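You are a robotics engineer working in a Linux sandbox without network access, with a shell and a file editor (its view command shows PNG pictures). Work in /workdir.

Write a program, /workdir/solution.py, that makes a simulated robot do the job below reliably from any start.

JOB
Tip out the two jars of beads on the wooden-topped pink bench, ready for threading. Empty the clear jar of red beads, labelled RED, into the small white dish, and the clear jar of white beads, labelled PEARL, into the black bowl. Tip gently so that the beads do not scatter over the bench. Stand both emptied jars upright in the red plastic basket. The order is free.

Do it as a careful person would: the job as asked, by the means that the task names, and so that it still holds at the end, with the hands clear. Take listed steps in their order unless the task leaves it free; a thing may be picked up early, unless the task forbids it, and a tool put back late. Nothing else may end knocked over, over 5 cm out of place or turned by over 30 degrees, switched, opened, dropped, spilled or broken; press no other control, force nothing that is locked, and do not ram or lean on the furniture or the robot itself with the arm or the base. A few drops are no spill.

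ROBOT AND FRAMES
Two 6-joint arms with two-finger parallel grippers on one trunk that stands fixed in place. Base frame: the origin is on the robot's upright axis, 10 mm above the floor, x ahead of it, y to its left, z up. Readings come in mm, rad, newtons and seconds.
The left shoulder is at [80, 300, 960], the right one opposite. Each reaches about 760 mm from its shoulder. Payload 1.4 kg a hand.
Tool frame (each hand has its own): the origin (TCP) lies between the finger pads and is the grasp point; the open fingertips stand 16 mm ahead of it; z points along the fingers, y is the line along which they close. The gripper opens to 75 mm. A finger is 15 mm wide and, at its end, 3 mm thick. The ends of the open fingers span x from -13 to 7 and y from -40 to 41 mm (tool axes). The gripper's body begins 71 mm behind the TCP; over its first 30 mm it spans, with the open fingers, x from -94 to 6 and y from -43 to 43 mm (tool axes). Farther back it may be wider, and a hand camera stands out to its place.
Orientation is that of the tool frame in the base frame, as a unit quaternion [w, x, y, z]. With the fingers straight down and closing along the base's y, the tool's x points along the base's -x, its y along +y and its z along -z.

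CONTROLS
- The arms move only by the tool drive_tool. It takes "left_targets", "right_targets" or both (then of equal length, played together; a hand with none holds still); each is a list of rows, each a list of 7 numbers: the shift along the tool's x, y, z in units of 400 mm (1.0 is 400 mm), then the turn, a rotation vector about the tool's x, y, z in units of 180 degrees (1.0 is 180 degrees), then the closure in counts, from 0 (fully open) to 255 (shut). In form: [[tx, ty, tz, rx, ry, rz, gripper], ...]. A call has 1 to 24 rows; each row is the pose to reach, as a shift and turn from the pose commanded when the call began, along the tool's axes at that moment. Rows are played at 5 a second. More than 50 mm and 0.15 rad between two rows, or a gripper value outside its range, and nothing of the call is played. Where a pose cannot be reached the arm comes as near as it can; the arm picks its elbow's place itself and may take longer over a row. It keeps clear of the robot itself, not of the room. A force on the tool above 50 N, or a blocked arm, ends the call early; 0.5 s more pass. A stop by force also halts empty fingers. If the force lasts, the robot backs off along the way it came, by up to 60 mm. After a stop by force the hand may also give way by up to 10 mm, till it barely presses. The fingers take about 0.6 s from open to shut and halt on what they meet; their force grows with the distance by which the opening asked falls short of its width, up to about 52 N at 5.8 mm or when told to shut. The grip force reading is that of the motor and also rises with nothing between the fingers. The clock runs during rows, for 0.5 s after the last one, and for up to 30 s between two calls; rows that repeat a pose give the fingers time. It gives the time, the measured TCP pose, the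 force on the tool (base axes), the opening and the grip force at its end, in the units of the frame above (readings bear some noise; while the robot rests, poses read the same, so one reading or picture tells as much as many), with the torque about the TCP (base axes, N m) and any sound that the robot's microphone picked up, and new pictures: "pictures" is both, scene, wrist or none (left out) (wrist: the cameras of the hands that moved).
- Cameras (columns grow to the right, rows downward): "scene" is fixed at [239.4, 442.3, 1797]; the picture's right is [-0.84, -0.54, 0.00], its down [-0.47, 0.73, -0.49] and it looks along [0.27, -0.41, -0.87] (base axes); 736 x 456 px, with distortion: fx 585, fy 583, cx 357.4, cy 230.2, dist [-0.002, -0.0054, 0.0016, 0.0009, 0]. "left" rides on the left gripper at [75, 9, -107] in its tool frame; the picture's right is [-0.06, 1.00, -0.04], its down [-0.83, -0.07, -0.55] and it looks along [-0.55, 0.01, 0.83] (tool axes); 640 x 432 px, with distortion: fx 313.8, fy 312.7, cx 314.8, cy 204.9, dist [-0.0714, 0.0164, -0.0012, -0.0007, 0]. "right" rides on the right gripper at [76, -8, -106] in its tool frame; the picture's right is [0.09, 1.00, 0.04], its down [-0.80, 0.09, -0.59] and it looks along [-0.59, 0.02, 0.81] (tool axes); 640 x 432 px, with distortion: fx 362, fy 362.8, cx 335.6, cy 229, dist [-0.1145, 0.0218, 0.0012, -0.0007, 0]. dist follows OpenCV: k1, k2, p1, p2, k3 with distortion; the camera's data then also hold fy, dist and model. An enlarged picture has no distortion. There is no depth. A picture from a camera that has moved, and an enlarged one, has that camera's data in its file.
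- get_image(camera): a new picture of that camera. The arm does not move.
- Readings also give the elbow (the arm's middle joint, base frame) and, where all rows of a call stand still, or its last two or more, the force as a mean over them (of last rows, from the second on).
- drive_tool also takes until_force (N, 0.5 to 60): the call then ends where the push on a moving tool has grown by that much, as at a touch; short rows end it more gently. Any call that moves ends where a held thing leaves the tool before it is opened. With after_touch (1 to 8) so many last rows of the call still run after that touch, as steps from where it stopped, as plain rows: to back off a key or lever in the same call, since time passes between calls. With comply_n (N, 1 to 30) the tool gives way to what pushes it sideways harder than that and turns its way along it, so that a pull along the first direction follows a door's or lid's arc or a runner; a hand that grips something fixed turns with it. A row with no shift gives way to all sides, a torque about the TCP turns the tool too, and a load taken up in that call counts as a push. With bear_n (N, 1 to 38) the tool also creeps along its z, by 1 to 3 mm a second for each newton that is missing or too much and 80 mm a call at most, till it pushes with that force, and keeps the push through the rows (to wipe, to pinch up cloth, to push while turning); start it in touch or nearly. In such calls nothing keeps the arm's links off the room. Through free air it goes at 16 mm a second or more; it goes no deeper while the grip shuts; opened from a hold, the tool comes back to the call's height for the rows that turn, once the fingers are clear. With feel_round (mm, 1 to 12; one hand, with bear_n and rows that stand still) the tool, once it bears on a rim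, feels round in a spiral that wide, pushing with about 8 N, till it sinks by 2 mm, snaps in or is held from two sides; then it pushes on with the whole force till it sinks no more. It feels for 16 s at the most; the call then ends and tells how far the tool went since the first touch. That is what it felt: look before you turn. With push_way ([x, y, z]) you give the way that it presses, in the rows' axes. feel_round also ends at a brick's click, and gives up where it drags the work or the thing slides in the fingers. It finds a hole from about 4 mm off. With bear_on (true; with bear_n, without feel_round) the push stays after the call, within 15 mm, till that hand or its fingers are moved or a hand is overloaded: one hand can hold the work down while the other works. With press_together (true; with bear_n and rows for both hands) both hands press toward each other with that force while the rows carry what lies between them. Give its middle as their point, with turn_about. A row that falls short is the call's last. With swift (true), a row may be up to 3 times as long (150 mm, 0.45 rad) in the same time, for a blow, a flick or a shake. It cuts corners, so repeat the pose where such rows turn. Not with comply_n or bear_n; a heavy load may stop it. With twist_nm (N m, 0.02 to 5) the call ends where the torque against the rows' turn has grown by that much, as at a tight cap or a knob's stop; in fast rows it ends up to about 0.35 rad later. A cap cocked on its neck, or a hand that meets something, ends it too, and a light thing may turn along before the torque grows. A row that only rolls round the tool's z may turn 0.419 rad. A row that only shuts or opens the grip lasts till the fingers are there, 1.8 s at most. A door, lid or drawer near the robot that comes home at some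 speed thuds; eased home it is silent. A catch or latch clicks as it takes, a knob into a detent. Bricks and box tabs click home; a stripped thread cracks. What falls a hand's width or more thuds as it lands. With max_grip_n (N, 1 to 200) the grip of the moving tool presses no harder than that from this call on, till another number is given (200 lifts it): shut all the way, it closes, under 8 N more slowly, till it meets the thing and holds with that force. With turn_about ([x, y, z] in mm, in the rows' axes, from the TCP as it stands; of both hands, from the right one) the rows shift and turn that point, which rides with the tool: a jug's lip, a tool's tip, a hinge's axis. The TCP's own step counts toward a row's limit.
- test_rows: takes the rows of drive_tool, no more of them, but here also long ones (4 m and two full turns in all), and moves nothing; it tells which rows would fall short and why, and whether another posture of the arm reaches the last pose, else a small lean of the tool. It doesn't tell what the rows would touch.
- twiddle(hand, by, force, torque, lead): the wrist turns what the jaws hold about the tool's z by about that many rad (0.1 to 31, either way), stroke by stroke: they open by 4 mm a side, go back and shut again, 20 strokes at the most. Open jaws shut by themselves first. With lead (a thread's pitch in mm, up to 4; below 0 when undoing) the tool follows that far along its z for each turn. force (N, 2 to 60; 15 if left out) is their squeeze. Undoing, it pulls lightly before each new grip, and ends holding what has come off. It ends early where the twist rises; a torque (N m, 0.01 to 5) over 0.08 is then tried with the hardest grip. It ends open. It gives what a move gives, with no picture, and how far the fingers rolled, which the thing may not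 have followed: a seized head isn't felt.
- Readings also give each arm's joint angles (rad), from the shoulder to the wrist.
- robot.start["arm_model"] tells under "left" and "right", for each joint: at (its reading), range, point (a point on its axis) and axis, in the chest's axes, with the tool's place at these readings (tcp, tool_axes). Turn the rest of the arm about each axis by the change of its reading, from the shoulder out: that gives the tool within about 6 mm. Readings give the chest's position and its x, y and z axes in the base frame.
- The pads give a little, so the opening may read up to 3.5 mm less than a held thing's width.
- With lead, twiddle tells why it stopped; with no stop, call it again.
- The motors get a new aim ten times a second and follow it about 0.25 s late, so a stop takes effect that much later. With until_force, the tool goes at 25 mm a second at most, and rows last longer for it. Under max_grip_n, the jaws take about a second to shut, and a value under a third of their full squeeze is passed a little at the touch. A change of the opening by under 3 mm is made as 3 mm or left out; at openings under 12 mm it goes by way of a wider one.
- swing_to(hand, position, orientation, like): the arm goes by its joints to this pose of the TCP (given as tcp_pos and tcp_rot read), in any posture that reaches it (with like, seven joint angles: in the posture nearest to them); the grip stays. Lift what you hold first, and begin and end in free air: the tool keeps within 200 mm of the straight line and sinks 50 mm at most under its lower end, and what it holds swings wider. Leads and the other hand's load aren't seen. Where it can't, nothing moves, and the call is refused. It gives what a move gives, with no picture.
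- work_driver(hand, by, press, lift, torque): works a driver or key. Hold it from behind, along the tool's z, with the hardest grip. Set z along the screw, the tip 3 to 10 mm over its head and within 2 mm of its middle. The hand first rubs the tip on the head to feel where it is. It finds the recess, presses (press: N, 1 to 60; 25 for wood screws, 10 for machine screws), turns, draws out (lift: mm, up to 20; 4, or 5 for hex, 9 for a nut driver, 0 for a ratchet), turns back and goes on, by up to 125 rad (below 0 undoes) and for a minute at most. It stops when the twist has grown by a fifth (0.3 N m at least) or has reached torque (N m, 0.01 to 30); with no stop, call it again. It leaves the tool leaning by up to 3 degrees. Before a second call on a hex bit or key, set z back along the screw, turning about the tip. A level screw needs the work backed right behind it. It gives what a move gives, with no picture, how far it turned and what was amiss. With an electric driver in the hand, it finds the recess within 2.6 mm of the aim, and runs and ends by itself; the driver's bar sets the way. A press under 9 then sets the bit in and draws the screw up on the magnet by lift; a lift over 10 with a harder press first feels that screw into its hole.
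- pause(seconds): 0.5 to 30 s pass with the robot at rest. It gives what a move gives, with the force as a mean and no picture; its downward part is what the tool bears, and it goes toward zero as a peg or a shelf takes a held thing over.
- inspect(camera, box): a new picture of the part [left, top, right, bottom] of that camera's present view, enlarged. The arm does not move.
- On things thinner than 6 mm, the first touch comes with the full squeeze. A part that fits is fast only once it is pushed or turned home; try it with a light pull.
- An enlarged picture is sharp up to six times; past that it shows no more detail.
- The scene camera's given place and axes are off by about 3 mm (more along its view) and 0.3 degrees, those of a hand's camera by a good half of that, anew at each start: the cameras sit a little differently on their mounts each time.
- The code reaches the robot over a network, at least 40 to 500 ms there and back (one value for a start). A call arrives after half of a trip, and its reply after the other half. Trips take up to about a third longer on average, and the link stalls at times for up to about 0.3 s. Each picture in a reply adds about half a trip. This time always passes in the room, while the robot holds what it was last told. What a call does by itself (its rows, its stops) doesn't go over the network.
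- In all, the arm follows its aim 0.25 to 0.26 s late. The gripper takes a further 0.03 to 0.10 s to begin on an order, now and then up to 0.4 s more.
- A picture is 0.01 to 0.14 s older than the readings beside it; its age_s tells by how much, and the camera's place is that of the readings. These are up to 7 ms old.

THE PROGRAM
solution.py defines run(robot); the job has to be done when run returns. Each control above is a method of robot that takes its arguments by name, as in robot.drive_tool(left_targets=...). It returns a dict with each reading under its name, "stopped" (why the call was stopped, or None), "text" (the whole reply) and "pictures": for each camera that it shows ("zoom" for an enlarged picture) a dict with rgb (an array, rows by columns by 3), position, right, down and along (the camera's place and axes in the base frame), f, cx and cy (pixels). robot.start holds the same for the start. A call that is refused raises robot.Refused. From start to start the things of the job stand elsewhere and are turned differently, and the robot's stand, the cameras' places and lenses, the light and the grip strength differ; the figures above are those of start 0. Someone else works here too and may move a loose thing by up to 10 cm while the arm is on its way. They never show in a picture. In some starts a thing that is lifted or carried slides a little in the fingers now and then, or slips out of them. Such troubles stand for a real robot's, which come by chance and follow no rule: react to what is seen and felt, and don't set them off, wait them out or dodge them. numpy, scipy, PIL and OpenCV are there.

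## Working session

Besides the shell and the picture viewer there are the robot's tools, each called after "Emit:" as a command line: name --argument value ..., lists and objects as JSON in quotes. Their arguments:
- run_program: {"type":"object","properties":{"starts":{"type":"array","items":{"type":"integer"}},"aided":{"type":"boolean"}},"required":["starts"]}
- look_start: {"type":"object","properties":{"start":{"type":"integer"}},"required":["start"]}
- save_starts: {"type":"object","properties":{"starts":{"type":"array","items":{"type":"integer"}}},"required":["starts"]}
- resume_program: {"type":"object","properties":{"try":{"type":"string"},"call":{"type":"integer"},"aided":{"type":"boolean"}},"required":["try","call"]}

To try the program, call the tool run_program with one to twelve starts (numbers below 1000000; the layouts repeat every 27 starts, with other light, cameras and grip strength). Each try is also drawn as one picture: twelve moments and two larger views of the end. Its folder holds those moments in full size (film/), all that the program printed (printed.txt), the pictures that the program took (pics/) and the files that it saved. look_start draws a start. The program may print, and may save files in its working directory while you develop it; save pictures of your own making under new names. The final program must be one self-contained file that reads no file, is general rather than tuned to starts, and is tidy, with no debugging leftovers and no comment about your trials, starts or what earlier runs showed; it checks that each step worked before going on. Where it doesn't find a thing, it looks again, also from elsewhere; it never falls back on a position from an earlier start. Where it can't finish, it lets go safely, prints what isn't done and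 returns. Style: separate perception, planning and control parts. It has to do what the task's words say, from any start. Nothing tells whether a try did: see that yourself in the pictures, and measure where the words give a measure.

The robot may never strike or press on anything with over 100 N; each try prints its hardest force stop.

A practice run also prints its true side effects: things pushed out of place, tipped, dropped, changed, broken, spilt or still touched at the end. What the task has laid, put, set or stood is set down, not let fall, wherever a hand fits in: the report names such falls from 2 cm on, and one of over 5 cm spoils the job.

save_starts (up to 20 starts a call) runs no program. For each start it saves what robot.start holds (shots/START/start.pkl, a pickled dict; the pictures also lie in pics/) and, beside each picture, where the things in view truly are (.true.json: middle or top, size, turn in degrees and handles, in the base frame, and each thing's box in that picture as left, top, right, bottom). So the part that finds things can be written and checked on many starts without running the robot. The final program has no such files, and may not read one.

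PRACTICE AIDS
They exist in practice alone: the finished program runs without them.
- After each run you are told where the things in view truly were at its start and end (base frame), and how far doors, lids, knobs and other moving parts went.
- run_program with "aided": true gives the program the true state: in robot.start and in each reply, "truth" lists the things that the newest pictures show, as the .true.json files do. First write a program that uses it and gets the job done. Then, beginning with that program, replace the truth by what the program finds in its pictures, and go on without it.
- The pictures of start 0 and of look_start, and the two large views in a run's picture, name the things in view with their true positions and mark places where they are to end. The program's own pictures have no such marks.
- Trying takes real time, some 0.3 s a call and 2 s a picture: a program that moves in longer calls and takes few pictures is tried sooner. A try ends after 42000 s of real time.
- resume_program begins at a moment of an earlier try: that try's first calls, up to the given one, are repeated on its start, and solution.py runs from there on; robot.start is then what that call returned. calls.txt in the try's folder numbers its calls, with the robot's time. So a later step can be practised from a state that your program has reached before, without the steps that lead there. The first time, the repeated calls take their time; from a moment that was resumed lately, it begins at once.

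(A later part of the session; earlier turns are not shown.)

```bash
cd /workdir && cat parts/b4_bench.py parts/b5_survey.py parts/c1_world.py
```

```text
# ------------------------------------------------------- perception: the bench

class BenchEdge(Thing):
    """A stretch of the bench's border, with the wood on the side of its x axis."""

    def __init__(self, views, things, headings, gaps):
        """Find the edge with one of these headings, at one of these distances from the nearest thing."""
        super().__init__("bench edge", "wood", things[0].base, [0, 270, 0], np.zeros(3))
        feet = np.array([thing.foot for thing in things])
        heading, gap = grid(headings, gaps).reshape(-1, 2).T
        offset = (level(heading) @ (feet - feet.mean(0)).T).min(1) - gap
        places = np.c_[feet.mean(0) + level(heading) * offset[:, None], heading]
        self.score, place = self.best_of(views, places, [6, 6, 0, 0.03 if len(headings) > 1 else 0.002])
        self.put(place)

    def outline(self, eyes):
        return np.linspace(-1, 1, 40)[:, None] * self.size.value, unit(self.size.value)

    def probes(self):
        points = self.outline(None)[0][::3]
        return points + [14, 0, 0], np.r_[points - [14, 0, 0], points[::2] - [90, 0, 0]]

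    def depth(self, points):
        return (points - self.foot) @ self.pose[:3, 0]


class Bench:
    """The extent of the bench, and how high it is built up with things other than those of the job."""

    STEP, REACH = 3.0, 840.0  # of the views as laid flat on the bench
    TALLEST = 215.0

    def __init__(self, views, things):
        self.middle = np.mean([thing.foot for thing in things], 0)
        self.height = self.middle[2]
        clearest = BenchEdge(views, things, np.arange(0, 360, 3) * DEG, np.arange(25, 250, 8))
        edges = [BenchEdge(views, things, [clearest.place.value[2] + turn * np.pi / 2], np.arange(25, 300, 3))
                 for turn in range(4)]
        facing = np.argmin([edge.depth(np.zeros(3)) for edge in edges])
        self.front, self.back = edges[facing], edges[facing - 2]
        end = max(edges[facing - 1], edges[facing - 3], key=lambda edge: edge.score)
        self.ends = [end] if end.score > 0.3 else []
        say('edges', np.array([edges[facing - k].score for k in (0, 2, 1, 3)]), self.front.place.value[2] / DEG, self.front.depth(np.array([0 * UP, self.back.foot])))  #dbg
        self.cells = stack(*np.moveaxis(Room.CELLS, -1, 0), self.height)
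        self.clutter = np.maximum(self._carve(self._backgrounds(views, things)), 10 * self._litter(views, things))
        for thing in things:
            self.clutter[thing.footprint(self.cells) < 10] = 0

    def inset(self, points):
        """How far the points lie within the bench's front edge and ends."""
        return np.min([edge.depth(points) for edge in (self.front, *self.ends)], 0)

    def add_clutter(self, view, pixels):
        """Build the map up where these pixels of the view show something new, as high as the wood stays hidden."""
        new = sample(np.float32(pixels), view.project(self.cells)) > 0.99
        columns = self.cells[new][:, None] + np.arange(0, self.TALLEST, Room.STEP)[:, None] * UP
        hidden = sample(np.maximum(pixels, 1 - view.colours["wood"]), view.project(columns)) > 0.5
        say('  new clutter', new.sum())  #dbg
        self.clutter[new] = np.maximum(self.clutter[new], Room.STEP * hidden.cumprod(1).sum(1))

    def _backgrounds(self, views, things):
        """Each view, laid flat: where it shows the bare bench or wall, and where it tells anything at all."""
        def haze(image):
            small = cv2.resize(np.float32(image), None, fx=1 / 8, fy=1 / 8, interpolation=cv2.INTER_AREA)
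            return cv2.resize(blur(small, 2.5), image.shape[1::-1])

        offsets = np.arange(-self.REACH, self.REACH, self.STEP)
        plane = self.middle + grid(offsets, offsets, [0])[:, :, 0]
        wall = self.back.depth(plane) < -4
        top = (self.inset(plane) > 4) & (self.back.depth(plane) > 4)
        flats = {}
        for view in views:
            pixels = view.project(plane)
            tint, clear = sample(view.tint, pixels), sample(view.clear, pixels) > 0.99
            covered = {thing: sample(thing.silhouette(view), pixels) > 0 for thing in things}
            clear_of_things = clear & (top | wall) & ~np.any(list(covered.values()), 0)
            wood = top & clear_of_things & (sample(view.colours["wood"], pixels) > 0.5)
            if wood.sum() > 500:
                tint -= np.median(tint[wood], 0)
                bare = (wood & (norm(tint / [0.16, 0.25, 0.9]) < 1)) | (wall & clear_of_things)
                known = np.any([covered[thing] & clear & (sample(view.colours[thing.colour], pixels) > 0.5)
                                for thing in things if thing.colour in ("red", "black")], 0)
                flats[view] = tint, bare, clear_of_things, known
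        tints = np.sort([np.where(bare[..., None], tint, np.inf) for tint, bare, _, _ in flats.values()], 0)
        counts = np.isfinite(tints).sum(0)
        usual = np.where(counts > 2 * top[..., None], np.take_along_axis(tints, counts[None] // 2, 0)[0], 0)
        for view, (tint, _, clear, known) in flats.items():
            change = (tint - usual) * CONTRAST
            alike = clear * ramp(norm(change), 0.35, 0.15)
            for _ in range(2):
                sheen = haze(change * alike[..., None]) / (haze(alike) + 0.05)[..., None]
                alike = clear * ramp(norm(change - sheen), 0.2, 0.1)
            yield view, np.float32(stack(np.maximum(alike, known), clear | known))

    def _litter(self, views, things):
        """The cells on which something thin and flat lies: most views show sharp edges there."""
        sharp, seen = 0, 1.5
        for view in views:
            pixels = view.project(self.cells + 3 * UP)
            clear = sample(view.clear * (1 - np.max([thing.silhouette(view) for thing in things], 0)), pixels) > 0.99
            detail = cv2.dilate(norm((view.tint - blur(view.tint, 2)) * CONTRAST), np.ones((3, 3)))
            sharp += clear * ramp(sample(detail, pixels), 0.05, 0.11)
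            seen += clear
        return ndimage.binary_opening((sharp / seen > 0.5) & (self.inset(self.cells) > 10), np.ones((2, 2)))

    def _carve(self, backgrounds):
        """For each cell, the height up to which nearly all views find something in their way."""
        heights = np.arange(0, self.TALLEST, Room.STEP)
        votes = np.zeros((len(heights),) + self.cells.shape[:2], np.float32)
        for view, background in backgrounds:
            eye = view.eye - self.middle
            vote = background @ np.float32([-4, 1])
            for layer, height in zip(votes, heights[heights < eye[2] - 30]):
                scale = eye[2] / (eye[2] - height)
                corner = eye[:2] + (Room.LOW - view.eye)[:2] * scale + self.REACH
                layer += cv2.warpAffine(vote, np.c_[np.eye(2) * scale * Room.STEP, corner[::-1]] / self.STEP,
                                        layer.shape[::-1], flags=cv2.WARP_INVERSE_MAP | cv2.INTER_LINEAR)
        tops = heights[np.cumsum(np.clip(votes - 1, -1.5, 10), 0).argmax(0)]
        tops += 18 * ramp(tops, 80, 140)  # the slender tips of tall things hardly show
        return ndimage.grey_opening(tops, 2) * (self.inset(self.cells) > -10)


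class Survey:
    """What is known of the bench and the things on it."""

    def __init__(self):
        self.top = Estimate([850.0], [15])  # the height of a workbench, until it is measured
        self.bowl = Round("black bowl", "black", self.top, [49, 5.5, 55], [2, 2, 1.5])
        self.dish = Round("white dish", "white", self.top, [45, 5.5, 40], [2, 2, 1.5])
        self.basket = Basket("red basket", "red", self.top, [85, 130, 60], [6, 9, 3])
        self.jars = [Jar("jar", "milky", self.top, [36, 3.6, 100], [0.7, 0.7, 1.5]) for _ in range(2)]
        self.things = [self.bowl, self.dish, self.basket, *self.jars]
        self.views = []
        self.bench = None

    @property
    def middle(self):
        return np.mean([thing.foot for thing in self.things], 0)

    def glance(self, view):
        """Place the things roughly from the scene camera alone, to know where to look."""
        self.views.append(view)
        self.bowl.put(self.bowl.search([view], np.array([300.0, 0]), 900, rise=15)[1])
        for count, thing in enumerate(self.things[1:], 1):
            thing.put(thing.search([view], self.bowl.foot, 520, self.things[:count])[1])

    def measure(self):
        """Calibrate the cameras and the arms against all views, and find the things in them."""
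        cameras = [estimate for view in self.views for estimate in view.estimates]
        evidence = Pairing.among(self.views)
        Fit(cameras).run(evidence, [30, 20, 12, 8, 5, 3, 2, 1.5, 1, 0.7, 0.5])
        middle = self.middle
        for count, thing in enumerate(self.things):
            match, place = thing.search(self.views, middle, 500, self.things[:count], rise=3 if count else 25)
            say(thing.name, round(match, 2), place)  #dbg
            if match < 0.25:
                raise StepFailed(f"no {thing.name} was found")
            thing.put(place)
            if count == 0:
                self.top.value[:] = place[2]
            evidence += [Sighting(view, thing) for view in self.views]
            if thing is self.dish:
                Fit(cameras + [self.top, self.bowl.place, self.dish.place]).run(evidence, [5, 4, 3, 2, 1.5, 1])
        Fit(self.basket.estimates[1:]).run([Sighting(view, self.basket) for view in self.views], [6, 5, 4, 3, 2])
        shapes = [estimate for thing in self.things for estimate in thing.estimates]
        Fit(cameras + shapes).run(evidence, [2, 1.5, 1, 0.7, 0.5, 0.5])
        self.bench = Bench(self.views, self.things)
        self.jars.sort(key=self._redness, reverse=True)
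        self.jars[0].name, self.jars[1].name = "RED jar", "PEARL jar"
        say([(t.name, t.foot, t.size.value) for t in self.things], [self._redness(j) for j in self.jars])  #dbg

    def _redness(self, jar):
        beads = jar.foot + np.r_[circle(24, 12, 12), circle(24, 25, 12)]
        tints = [sample(view.tint, view.project(beads))[:, 0] for view in self.views
                 if sample(view.clear, view.project(beads)).min() > 0.99]
        return np.median(np.percentile(tints, 70, axis=1))

    def _search_around(self, thing, views, reach, others):
        others = [other for other in others if other is not thing and {type(thing), type(other)} != {Jar, Basket}]
        return thing.search(views, thing.foot, reach, others)

    def has_left(self, thing, views, others):
        """Whether the views show the thing clearly better somewhere nearby than at its place."""
        here, _ = thing.best_of(views, np.array([[*thing.foot, thing.place.value[2]]]), [4, 4, 0, 0])
        there, place = self._search_around(thing, views, 120, others)
        say('  left?', thing.name, round(here, 2), round(there, 2), place[:2] - thing.foot[:2])  #dbg
        return there > max(here + 0.15, 0.3) and norm(place[:3] - thing.foot) > 15

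    def find_again(self, thing, views, reach, others):
        """Look for a thing within the reach of where it was last; tells whether it was found."""
        match, place = self._search_around(thing, views, reach, others)
        say('  again', thing.name, round(match, 2), place[:2] - thing.foot[:2])  #dbg
        if match < 0.3:
            return False
        contents = {jar: inverse(thing.pose) @ jar.pose for jar in self.jars
                    if thing is self.basket and self.in_basket(jar)}
        place[3] -= np.pi * round((place[3] - thing.place.value[2]) / np.pi)
        thing.put(place)
        if thing in self.jars:
            self.stand(thing, place)
        Fit([thing.place]).run([Sighting(view, thing) for view in views], [3, 2, 1.5, 1, 1])
        for jar, seat in contents.items():
            self.stand(jar, thing.pose @ seat[:, 3])
        return True

    def stand(self, jar, foot):
        jar.put(np.r_[foot[:2], 0, 0])
        jar.raised = self.basket.FLOOR * self.in_basket(jar)

    def vessel_for(self, jar):
        return self.dish if jar is self.jars[0] else self.bowl

    def looks_empty(self, vessel, view):
        speckle = view.speckle(vessel.foot + np.r_[circle(8, vessel.height - 10, 6), circle(18, vessel.height - 10, 10)])
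        say('  speckle', vessel.name, speckle)  #dbg
        return speckle is not None and speckle < 0.02

    def in_basket(self, jar):
        return self.basket.footprint(jar.foot) < -jar.radius / 2


class Watch:
    """Notices from the scene camera that something has left its place: bare wood shows where it stood."""

    def __init__(self, view, survey):
        self.view = view
        bench, cells = survey.bench, survey.bench.cells
        near = np.min([thing.footprint(cells) for thing in survey.things], 0) < 200
        pixels = view.project(cells[near & (bench.inset(cells) > 10) & (bench.back.depth(cells) > 10)])
        watched = cv2.fillPoly(np.zeros_like(view.clear), [cv2.convexHull(np.int32(pixels))], 1)
        self.watched = watched * cv2.erode(view.clear, np.ones((25, 25))) > 0
        self.wood = np.median(view.tint[self.watched & (view.colours["wood"] > 0.5)], 0)

    def forget(self, thing):
        self.watched &= cv2.dilate(thing.silhouette(self.view), np.ones((9, 9))) == 0

    def _wood_only_in(self, first, second):
        """The pixels that are bare wood in the first view and not in the second."""
        a, b = ((view.tint - self.wood)[..., :2] for view in (first, second))
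        pixels = (norm(a) < 0.13) & (norm(b) > 0.22) & (norm(a - b) > 0.2)
        return ndimage.binary_opening(pixels & self.watched & (first.clear * second.clear > 0), np.ones((3, 3)))

    def bared(self, view):
        return self._wood_only_in(view, self.view)

    def covered(self, view):
        return self._wood_only_in(self.view, view)

# ------------------------------------------------------------------ planning

REST = np.array([0.0, -0.9, 2.0, 1.2, 0.0, 0.0])  # folded over the trunk, out of the scene camera's way
NOTHING = np.zeros((0, 4))


def corner_distance(first, second):
    """Signed distance from the region in which both signed distances are negative."""
    return np.hypot(np.maximum(first, 0), np.maximum(second, 0)) + np.minimum(np.maximum(first, second), 0)


def segment_distance(points, start, end):
    """Horizontal distance from the line segment between two points."""
    offset, line = (points - start)[..., :2], (end - start)[..., :2]
    share = np.clip((offset * line).sum(-1) / np.maximum(norm(line), 1e-6) ** 2, 0, 1)
    return norm(offset - share[..., None] * line)


def deck_distance(points):
    """Horizontal distance from the deck on which the arms stand."""
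    return corner_distance(np.abs(points[..., 0] - 68) - 137, np.abs(points[..., 1]) - 445)


class Room:
    """Distances from what the job leaves alone: columns of given heights, and the robot's trunk."""

    STEP, RANGE = 6.0, 20  # the size of a cell, and the most cells over which distances are told
    LOW, HIGH = np.array([-300.0, -1150, 820]), np.array([1000.0, 1150, 1500])
    CELLS = grid(np.arange(LOW[0], HIGH[0], STEP), np.arange(LOW[1], HIGH[1], STEP))

    def __init__(self, tops, ceilings):
        heights = np.arange(self.LOW[2], self.HIGH[2], self.STEP)
        tops = np.where(deck_distance(self.CELLS) < 0, 922, tops)
        mast = norm(self.CELLS - [-25, 0])
        tops = np.where(mast < 35, np.inf, tops)
        ceilings = np.where(mast < 150, 1380, ceilings)
        free = np.array([(tops < height) & (height < ceilings) for height in heights])
        self.field = np.moveaxis(np.where(free, self._depths(free), -self._depths(~free)), 0, 2)

    def _depths(self, region):
        """How far each cell of a stack of layers lies within the region."""
        layers = np.array([cv2.distanceTransform(np.uint8(layer), cv2.DIST_L2, 0) for layer in region])
        layers = np.minimum(layers, self.RANGE) ** 2
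        squares = layers.copy()
        for gap in range(1, self.RANGE):
            np.minimum(squares[gap:], layers[:-gap] + gap ** 2, out=squares[gap:])
            np.minimum(squares[:-gap], layers[gap:] + gap ** 2, out=squares[:-gap])
        return (np.sqrt(squares) - 0.5) * self.STEP

    @classmethod
    def unseen(cls, models):
        """Before the survey, only the air above the trunk and high up near the shoulders counts as free."""
        near = np.min([norm(cls.CELLS - model.base[:2]) for model in models], 0) < 520
        return cls(np.where(deck_distance(cls.CELLS) < 80, 922, np.where(near, 1055, np.inf)), np.inf)

    @classmethod
    def surveyed(cls, models, bench, things):
        """The bench as mapped. Away from the work, where thin things could go unseen, it counts as built up."""
        cells = bench.cells
        corners = [thing.foot for thing in things] + [model.origin for model in models]
        between = np.min([segment_distance(cells, *pair) for pair in combinations(corners, 2)], 0) < 110
        beside = np.min([thing.footprint(cells) for thing in things], 0) < 250
        on_bench, from_wall = bench.inset(cells) > 0, bench.back.depth(cells)
        mapped = between | (beside & ~(on_bench & (from_wall < 260))) | (deck_distance(cells) < 80)
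        tops = bench.height + np.where(mapped, bench.clutter, bench.TALLEST)
        return cls(np.where(from_wall < 5, np.inf, tops), np.where(from_wall < 175, bench.height + 270, np.inf))

    def distance(self, points):
        index = np.clip(((points - self.LOW) / self.STEP + 0.5).astype(np.int32), 0, np.array(self.field.shape) - 1)
        return self.field[index[..., 0], index[..., 1], index[..., 2]]


class Space:
    """The clearance of one arm, with what it carries, from a list of obstacles."""

    def __init__(self, model, obstacles, carried=NOTHING):
        self.model, self.obstacles, self.carried = model, obstacles, carried

    def _resting_arm_distance(self, points):
        sideways = np.abs(points[..., 1] + self.model.base[1]) - 70
        return corner_distance(corner_distance(points[..., 0] - 260, sideways), points[..., 2] - 1350)

    def distance(self, points):
        distance = self._resting_arm_distance(points)
        for obstacle in self.obstacles:
            distance = np.minimum(distance, obstacle.distance(points))
        return distance

    def clearance(self, postures):
        flat = np.reshape(postures, (-1, 6))
        result = np.empty(len(flat))
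        riding = len(self.model.hand_spheres) + len(self.carried)
        for first in range(0, len(flat), 500):
            part = flat[first:first + 500]
            centres, radii = self.model.spheres(part, self.carried)
            gaps = self.distance(centres) - radii
            own = self.model.upper_arm_distance(part, centres[:, :riding]) - radii[:riding]
            result[first:first + 500] = np.minimum(gaps.min(1), own.min(1))
        return result.reshape(np.shape(postures)[:-1])


class Router:
    """Finds a path between two postures by growing a random tree from each."""

    REACH = np.array([500.0, 450, 400, 240, 170, 130])  # about how far a joint's turn moves the hand
    MARGIN = 40.0

    def __init__(self, space, start, goal, random, upright=None):
        """`upright` is a direction in the tool frame that has to keep pointing up."""
        self.space, self.model, self.random, self.upright = space, space.model, random, upright
        self.ends = np.array([start, goal])
        self.end_clearance = space.clearance(self.ends)
        self.least_leeway = min(0.04, self.model.leeway(self.ends).min() - 1e-6)
        self.most_tilt = max(30 * DEG, self._tilt(self.ends).max() + 2 * DEG)
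        self.margin = self.MARGIN

    def _tilt(self, postures):
        if self.upright is None:
            return np.zeros(len(postures))
        return np.arccos(np.clip(self.model.nominal(postures)[:, 2, :3] @ self.upright, -1, 1))

    def _valid(self, postures):
        away = norm((postures[:, None] - self.ends) * self.REACH)
        needed = np.minimum(self.margin, (self.end_clearance - 4 + 0.15 * away).min(1))
        return ((self.space.clearance(postures) >= needed) & (self._tilt(postures) <= self.most_tilt)
                & (self.model.leeway(postures) >= self.least_leeway))

    def _advance(self, start, aim):
        """The last valid posture on the way to the aim, and whether it is the aim."""
        line = np.linspace(start, aim, int(norm((aim - start) * self.REACH) / 10) + 2)
        valid = self._valid(line)
        return (aim, True) if valid.all() else (line[max(int(0.8 * valid.argmin()) - 1, 0)], False)

    def _waypoints(self, count):
        """Random valid postures: the ends' tool poses, raised, turned and moved about."""
        tools = self.model.forward(self.ends)
        end = self.random.integers(0, 2, count)
        spread = self.random.uniform(0, 1, (count, 1))
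        share = self.random.uniform(0, 1, (count, 1)) * spread
        places = (1 - share) * tools[end, :3, 3] + share * tools[1 - end, :3, 3]
        places += spread * self.random.normal([0, 0, 100], [130, 130, 100], (count, 3))
        turns = rot(2, spread[:, 0] * self.random.normal(0, 1, count))
        postures = self.model.solve(pose(turns @ tools[end, :3, :3], places))
        postures = np.clip(postures + spread * self.random.normal(0, 0.12, (count, 6)),
                           self.model.low + 0.12, self.model.high - 0.12)
        return postures[self._valid(postures)]

    def _connect(self):
        if self._advance(*self.ends)[1]:
            return list(self.ends)
        trees = [[[end]] for end in self.ends]  # each node is the whole branch that leads to it

        def grow(tree, aim):
            branch = tree[norm((np.array([node[-1] for node in tree]) - aim) * self.REACH).argmin()]
            reached, arrived = self._advance(branch[-1], aim)
            tree.append(branch + [reached])
            return arrived

        for turn, aim in enumerate(self._waypoints(3000)[:500]):
            grow(trees[turn % 2], aim)
            if grow(trees[1 - turn % 2], trees[turn % 2][-1][-1]):
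                return trees[0][-1] + trees[1][-1][::-1][1:]
        return None

    def _shorten(self, path):
        path = [posture for a, b in zip(path, path[1:]) for posture in np.linspace(a, b, 5)[:-1]] + [path[-1]]
        for _ in range(40):
            first, last = np.sort(self.random.integers(0, len(path), 2))
            if last > first + 1 and self._advance(path[first], path[last])[1]:
                path = path[:first + 1] + path[last:]

    def path(self, margin=MARGIN):
        """A path that keeps this margin from all obstacles, or failing that a part of it."""
        for self.margin in margin * np.array([1, 0.7, 0.45, 0.25]):
            path = self._connect()
            if path is not None:
                say('route', self.margin, self.end_clearance.round(), len(path))  #dbg
                return self._shorten(path)
        raise StepFailed(f"the {self.model.hand} arm has no free path")


def plan_lookouts(space, camera, middle, count, random):
    """Unlike postures from which the hand's camera sees the bench around `middle`."""
    model = space.model
    postures = random.uniform([-1, -0.9, 0.7, -0.5, -1.1, -1.8], [1, 0.8, 2.5, 1.4, 1.1, 1.8], (40000, 6))
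    postures[:, 0] += bearing(middle - model.origin)
    cameras = model.forward(postures) @ model.mount
    facing = (unit(middle - cameras[:, :3, 3]) * cameras[:, :3, 2]).sum(1) > 0.8
    postures, cameras = postures[facing], cameras[facing]
    spots = middle + np.r_[circle(90, 0, 6), circle(170, 60, 10), circle(250, 0, 14)]
    seen = sample(camera.clear, camera.project_local(apply(inverse(cameras), spots))).mean(1)
    rays = cameras[:, :3, 3] - middle
    worth = seen + 0.6 * unit(rays)[:, 2] - norm(rays) / 2500
    worth[(space.clearance(postures) < 30) | (model.leeway(postures) < 0.1)] = -np.inf
    traits = np.c_[cameras[:, :3, 3] / 150, postures[:, 3:] * [1, 1.5, 0.7]]
    novelty = np.full(len(postures), 2.5)
    chosen = []
    for _ in range(count):
        chosen.append((worth + 0.25 * novelty).argmax())
        novelty = np.minimum(novelty, norm(traits - traits[chosen[-1]]))
    return sorted(postures[chosen], key=lambda posture: posture[5])


def plan_standby(space, grasp, eye, spot, random):
    """A posture that holds a jar upright over the trunk, well out of the line from the eye to the spot."""
    model = space.model
    headings, reaches, heights = random.uniform([-1.6, 260, 100], [1.6, 420, 300], (200, 3)).T
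    places = model.origin + reaches[:, None] * level(headings) + heights[:, None] * UP
    postures = model.solve(pose(rot(2, headings) @ grasp[:3, :3], places))
    aside = norm(np.cross(model.spheres(postures, NOTHING)[0] - eye, unit(spot - eye))).min(1)
    cramped = (space.clearance(postures) < 30) | (model.leeway(postures) < 0.08)
    return postures[np.argmax(np.minimum(aside, 220) - 20 * np.abs(headings) - 1e3 * cramped)]


def reach_for(model, tool, foot, grasp):
    """The pose for a grasp on a jar at this foot, straight on from where the wrist is, as deep as the arm reaches."""
    knuckle = tool[:3, 3] - model.tool[2] * tool[:3, 2]
    tools = pose(rot(2, bearing(foot - knuckle)), foot) @ shifted(grasp, stack(-np.arange(12), 0, 0))
    return tools[np.argmax(np.minimum(model.leeway(model.solve(tools)), 0.02))]
```

```bash
cd /workdir && cat parts/c2_plan.py parts/d_control.py
```

```text
def pour_poses(jar, vessel, heading, spin, tilts):
    """Poses of a jar that tips toward the heading, its lip just above the vessel and short of its middle."""
    axes = rot(2, heading) @ rot(1, tilts)
    height = vessel.height + 12 + jar.height * np.maximum(np.cos(tilts), 0)
    lip = vessel.foot - 0.33 * vessel.radius * level(heading) + height[..., None] * UP
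    return pose(axes @ rot(2, spin), lip - axes @ [jar.radius, 0, jar.height])


def stations(grasps, in_basket=False):
    """In the jar's frame: where the open hand stands before it comes to the grasps, and where it lifts the jar to."""
    back, lift = ([-45, 0, 45], [-5, 0, 80]) if in_basket else ([-55, 0, 15], [-15, 0, 25])
    return shifted(grasps, back - grasps[..., :3, 3] * [1, 0, 0]), shifted(grasps, lift)


@dataclass
class Step:
    """What one hand is to do next with a jar, and the risk of all that is then left to do with it."""
    action: str         # pick, pour, set down or stow
    hand: str
    risk: float
    grasp: np.ndarray
    target: np.ndarray  # the jar's pose; for a pour, its heading and spin


class Planner:
    """Weighs the ways to get one jar emptied and into the basket, with regrasps on the bench if need be."""

    # Pitch, height and shortfall: firm grasps, and fingertip pinches that draw a far jar nearer.
    GRASPS = side_grasp(*np.array([*product(np.r_[15:41:5] * DEG, (68, 78, 88), [0]),
                                   *product(np.r_[9:22:3] * DEG, [92], (12, 18, 24, 29, 34))]).T)
    TILTS = np.arange(45, 126, 10) * DEG
    REGRASP_RISK, MOST_RISK = 0.3, 30.0

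    def __init__(self, models, room, survey, jar, vessel):
        """`vessel` is None for a jar that is empty already."""
        self.models, self.room, self.survey, self.jar, self.vessel = models, room, survey, jar, vessel
        self.others = [thing for thing in survey.things if thing is not jar]

    @staticmethod
    def is_pinch(grasps):
        return grasps[..., 0, 3] < -11

    def _risk(self, model, tools):
        """The risk of paths of tool poses, from their least clearance and least leeway."""
        postures = model.solve(tools)
        leeway = model.leeway(postures).min(-1)
        usable = leeway > 0.03
        clearance = Space(model, [self.room, *self.others]).clearance(postures[usable]).min(-1)
        risk = np.full(leeway.shape, np.inf)
        risk[usable] = np.exp((4 - clearance) / 7) + 0.2 * np.exp(-leeway[usable] / 0.07)
        return risk

    def _stances(self, model, grasps, feet, in_basket=False, step=12):
        """Risks and jar poses for taking or leaving the jar: by foot, heading and grasp."""
        headings = bearing(feet - model.origin)[:, None] + np.arange(-72, 73, step) * DEG
        jars = pose(rot(2, headings), feet[:, None])
        back, lifted = stations(grasps, in_basket)
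        paths = np.stack([back, (back + grasps) / 2, grasps, (grasps + lifted) / 2, lifted], 1)
        askew = 0.02 * np.linspace(-1, 1, headings.shape[1])[:, None] ** 2
        return self._risk(model, jars[:, :, None, None] @ paths) + askew, jars

    def _pours(self, model, grasps):
        """Risks of the pours, by pour and grasp, and their headings and spins."""
        pours = grid(np.arange(0, 360, 12), np.arange(-36, 37, 18)).reshape(-1, 2) * DEG
        jars = pour_poses(self.jar, self.vessel, pours[:, :1], pours[:, 1:], self.TILTS)
        spheres = self.jar.spheres(np.eye(4))
        beside = Space(model, [self.room] + [thing for thing in self.others if thing is not self.vessel])
        clearance = (beside.distance(apply(jars, spheres[:, :3])) - spheres[:, 3]).min((1, 2))
        risk = self._risk(model, jars[:, None] @ grasps[:, None])
        risk += (np.exp(-clearance / 7) + 0.03 * pours[:, 1] ** 2)[:, None]
        return risk + np.where(self.is_pinch(grasps), np.inf, ramp(grasps[:, 2, 3], 70, 100) * 0.08), pours

    def _stows(self, model, grasps):
        """Like _stances, for spots in the basket that lie over the bench and leave room for the other jar."""
        basket = self.survey.basket
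        room = basket.size.value[:2] - self.jar.radius - 20
        spots = grid(np.linspace(-1, 1, 3) * room[0], np.linspace(-1, 1, 9) * room[1], [basket.FLOOR])
        feet = apply(basket.pose, spots.reshape(-1, 3))
        risk, jars = self._stances(model, grasps, feet, in_basket=True)
        risk[self.survey.bench.inset(feet) < 20] = np.inf
        other, = (jar for jar in self.survey.jars if jar is not self.jar)
        if basket.footprint(other.foot) < 0:
            crowding = np.exp((self.jar.radius + 4 - other.footprint(feet)) / 7)
        else:
            in_way = segment_distance(feet[:, None, None], jars[..., :3, 3], (jars @ [-170, 0, 0, 1])[..., :3]) < 110
            crowding = np.where(in_way, 1, risk.min(2)).min((1, 2))
        return risk + crowding[:, None, None] + 0.3 * self.is_pinch(grasps), jars

    def _gap(self, feet):
        """The free room around a jar standing at these feet."""
        bench = self.survey.bench
        bare = (bench.clutter < 6) & (bench.inset(bench.cells) > 0) & (bench.back.depth(bench.cells) > 0)
        spaces = np.float32(ndimage.distance_transform_edt(bare) * Room.STEP)
        gaps = [sample(spaces, (feet - Room.LOW)[..., 1::-1] / Room.STEP)]
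        return np.min(gaps + [thing.footprint(feet) for thing in self.others], 0) - self.jar.radius

    def _free_spots(self):
        offsets = np.arange(-9, 10) * 45.0
        feet = self.jar.foot + grid(offsets, offsets, [0]).reshape(-1, 3)
        return feet[(self._gap(feet) > 15) & (self.room.distance(feet + 60 * UP) > 45)]

    def _by_arm(self, table, *arguments, **options):
        return map(np.array, zip(*(table(model, *arguments, **options) for model in self.models)))

    def _best(self, feet, hand, held):
        """The best next step, if the jar may stand at these feet between grasps; the first is its own."""
        grasps = self.GRASPS if hand is None else np.r_[self.GRASPS, [held]]
        pinch = self.is_pinch(grasps)
        picks, seats = self._by_arm(self._stances, grasps, feet[:1], step=3)
        stances, stands = self._by_arm(self._stances, grasps, feet)
        stows, spots = self._by_arm(self._stows, grasps)
        drawn = (norm(feet - feet[0]) < 150) & (self._gap(np.linspace(feet[0], feet, 6)[1:]).min(0) > 8)
        taking = np.where(pinch, np.inf, stances.min(2))  # by arm, foot and grasp
        taking[:, :1] = picks.min(2) + (grasps[:, 0, 3] / 33) ** 8
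        leaving = stances.min(2) + self.REGRASP_RISK + (pinch & ~drawn[:, None])
        leaving += norm(feet - feet[0])[:, None] / 10000

        def with_regrasps(direct):
            holding = direct
            for _ in range(3):
                detours = leaving + (taking + holding[:, None]).min((0, 2))[:, None]
                holding = np.minimum(direct, detours.min(1))
            return holding, detours

        direct = stows.min((1, 2))
        if self.vessel:
            pours, ways = self._by_arm(self._pours, grasps)
            direct = pours.min(1) + with_regrasps(direct)[0]
        holding, detours = with_regrasps(direct)
        if hand is None:
            total = taking[:, 0] + holding
            arm, grasp = np.unravel_index(total.argmin(), total.shape)
            self.why = taking[arm, 0, grasp]  #dbg
            return Step("pick", self.models[arm].hand, total.min(), grasps[grasp],
                        seats[arm, 0, picks[arm, 0, :, grasp].argmin()])
        arm = [model.hand for model in self.models].index(hand)
        if holding[arm, -1] < direct[arm, -1]:
            foot = detours[arm, :, -1].argmin()
            action, target = "set down", stands[arm, foot, stances[arm, foot, :, -1].argmin()]
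        elif self.vessel:
            action, target = "pour", ways[arm, pours[arm, :, -1].argmin()]
        else:
            action, target = "stow", spots[arm].reshape(-1, 4, 4)[stows[arm, ..., -1].argmin()]
        return Step(action, hand, holding[arm, -1], held, target)

    def next_step(self, hand=None, held=None):
        """The best next step for a jar that stands on the bench, or that a hand holds with this grasp."""
        step = self._best(self.jar.foot[None], hand, held)
        if step.risk > self.REGRASP_RISK:
            step = self._best(np.r_[[self.jar.foot], self._free_spots()], hand, held)
        return step

    def way_out(self, model, held):
        """The safest way to stand a held jar on the bench."""
        risks, jars = self._stances(model, held[None], np.r_[[self.jar.foot], self._free_spots()])
        return Step("set down", model.hand, risks.min(), held, jars.reshape(-1, 4, 4)[risks.argmin()])

# ------------------------------------------------------------------- control

class Arm:
    """Drives one arm along paths of postures, making up for its friction and its give."""

    STIFFNESS = np.array([80.0, 80, 80, 40, 20, 20])  # N m per rad
    SWING_PLAY = 0.15 * DEG                           # of the first joint, to each side

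    def __init__(self, robot, hand):
        self.robot, self.hand = robot, hand
        self.model = ArmModel(robot.start, hand)
        self.reply = robot.start
        self.command = self.model.tool_reading(robot.start)
        self.closure = 0
        self.load = 0.0
        self.drag = np.zeros(6)  # -1 to 1: the way in which each joint last pushed against its friction
        self.trim = np.zeros(6)
        self.swing = self.angles[0]

    @property
    def angles(self):
        return self.model.motor_angles(self.reply[f"{self.hand}_joint angles"])

    @property
    def link_angles(self):
        """The motor angles with the play of the first joint taken up."""
        return np.r_[self.swing, self.angles[1:]]

    @property
    def posture(self):
        return self.link_angles + self.model.misreading(self.angles, self.load)

    @property
    def tool(self):
        return self.model.forward(self.posture)

    @property
    def opening(self):
        return self.reply[f"{self.hand}_opening"]

    @property
    def holds_something(self):
        return self.closure > 0 and self.opening > 45

    def _take(self, reply):
        self.reply = reply
        self.swing = np.clip(self.swing, self.angles[0] - self.SWING_PLAY, self.angles[0] + self.SWING_PLAY)

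    def _play(self, commands, **options):
        """Send the commands, with more in between where a step is too long for one row."""
        poses = [self.command]
        for command in commands:
            poses += list(straight(poses[-1], command, int(stride(inverse(poses[-1]) @ command) / 42) + 2)[1:])
        for first in range(1, len(poses), 24):
            self._send(np.array(poses[first:first + 24]), options)

    def _send(self, commands, options):
        steps = inverse(self.command) @ commands
        rows = np.c_[steps[:, :3, 3] / 400, to_rotvec(steps[:, :3, :3]) / np.pi, np.full(len(steps), self.closure)]
        try:
            self._take(self.robot.drive_tool(**{f"{self.hand}_targets": rows.tolist()}, **options))
        except self.robot.Refused as refusal:
            raise StepFailed(f"the {self.hand} arm refused a move: {refusal}") from refusal
        self.command = commands[-1]
        if self.reply["stopped"] or "out of reach" in self.reply["text"]:
            reason = self.reply["stopped"] or "a pose was out of reach"
            say('STOP', self.reply["text"])  #dbg
            self._regain_command()
            raise StepFailed(f"the {self.hand} arm stopped: {reason}")

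    def _regain_command(self):
        """After an interrupted call, make the commanded pose a known one again."""
        self.command = self.model.tool_reading(self.reply)
        self.drag, self.trim = np.zeros(6), np.zeros(6)
        try:
            self._take(self.robot.swing_to(hand=self.hand, position=self.reply[f"{self.hand}_tcp_pos"],
                                           orientation=self.reply[f"{self.hand}_tcp_rot"]))
        except self.robot.Refused:
            pass

    def _commands(self, angles):
        """Tool poses to command so that the motors come to these angles."""
        own, loaded = self.model.weight_torque(angles), self.model.weight_torque(angles, self.load)
        friction = ([4, 2, 2, 6, 7, 5] + np.abs(loaded) * [0, 1.2, 1.2, 0, 0, 0]) / 1000
        drags = []
        for step in np.diff(np.r_[[self.angles], angles], axis=0):
            self.drag = np.clip(self.drag + step / 0.005, -1, 1)
            drags.append(self.drag)
        aims = angles + friction * drags - (loaded - own) / self.STIFFNESS + self.trim
        return self.model.nominal(np.clip(aims, self.model.low + 0.01, self.model.high - 0.01))

    def _learn(self, wanted):
        """Trim the commands by the part of the joints' lag that shows at the tool."""
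        jacobian = self.model.jacobian(wanted) * np.c_[[1, 1, 1, 200, 200, 200]]
        effect = jacobian.T @ jacobian
        lag = np.linalg.solve(effect + 40 ** 2 * np.eye(6), effect @ (wanted - self.angles))
        self.trim = np.clip(0.95 * self.trim + 0.5 * lag, -0.03, 0.03)

    def _run(self, postures, learn):
        angles = postures - self.model.misreading(postures, self.load)
        angles[:, 0] += np.clip(np.diff(np.r_[self.swing, angles[:, 0]]) * 20, -self.SWING_PLAY, self.SWING_PLAY)
        self._play(self._commands(angles))
        if learn:
            self._learn(angles[-1])
        self.reply['want'] = (postures[-1], self.posture, self.trim, self.drag, self.load)  #dbg

    def follow(self, path, pace=25.0, learn=True):
        """Move through the postures, by about `pace` mm a row, easing in and out."""
        path = np.r_[[self.posture], np.reshape(path, (-1, 6))]
        path = np.concatenate([np.linspace(a, b, 12) for a, b in zip(path, path[1:])])
        tools = self.model.nominal(path)
        way = np.r_[0, np.cumsum(stride(inverse(tools[:-1]) @ tools[1:]))]
        count = int(way[-1] / pace) + 2
        strides = np.r_[0.5, np.ones(count - 2), 0.5]
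        stations = np.cumsum(strides) * way[-1] / strides.sum()
        rows = stack(*(np.interp(stations, way, joint) for joint in path.T))
        for part in np.array_split(rows, -(-count // 20)):
            self._run(part, learn)

    def move_straight(self, tool, pace=12.0, learn=True):
        path = self.model.solve(straight(self.tool, tool))[1:]
        if self.model.leeway(path[-1]) < -0.1:
            raise StepFailed(f"the {self.hand} hand cannot reach its aim")
        self.follow(path, pace, learn)

    def settle(self, tool, tolerance=3.0, tries=3):
        """Nudge the tool until it rests within the tolerance of the pose."""
        for _ in range(tries):
            if norm(self.tool[:3, 3] - tool[:3, 3]) <= tolerance:
                break
            self.move_straight(tool)

    def lower(self, tool, extra=16.0):
        """Lower the tool until what it holds stands on something, at most `extra` mm beyond the pose."""
        heights = [np.inf, np.inf]
        for height in np.arange(12, -extra - 1, -4):
            self.move_straight(shifted(tool, height * UP), 6, learn=False)
            heights.append(self.tool[2, 3])
            if heights[-3] - heights[-1] < 3:
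                break
        say('  lower', np.round(heights[2:] - tool[2, 3], 1))  #dbg
        self.load, self.drag, self.trim = 0.0, np.zeros(6), np.zeros(6)
        self._play(self._commands(np.array([self.angles] * 2)))

    def grip(self, newtons):
        self.closure = 255
        self._play(np.array([self.command] * 7), max_grip_n=newtons)

    def release(self):
        self.closure = 0
        self._play(np.array([self.command] * 4))

    def look(self):
        picture = self.robot.get_image(camera=self.hand)["pictures"][self.hand]
        return HandView(picture, self.model, self.angles, self.link_angles, self.load)
```

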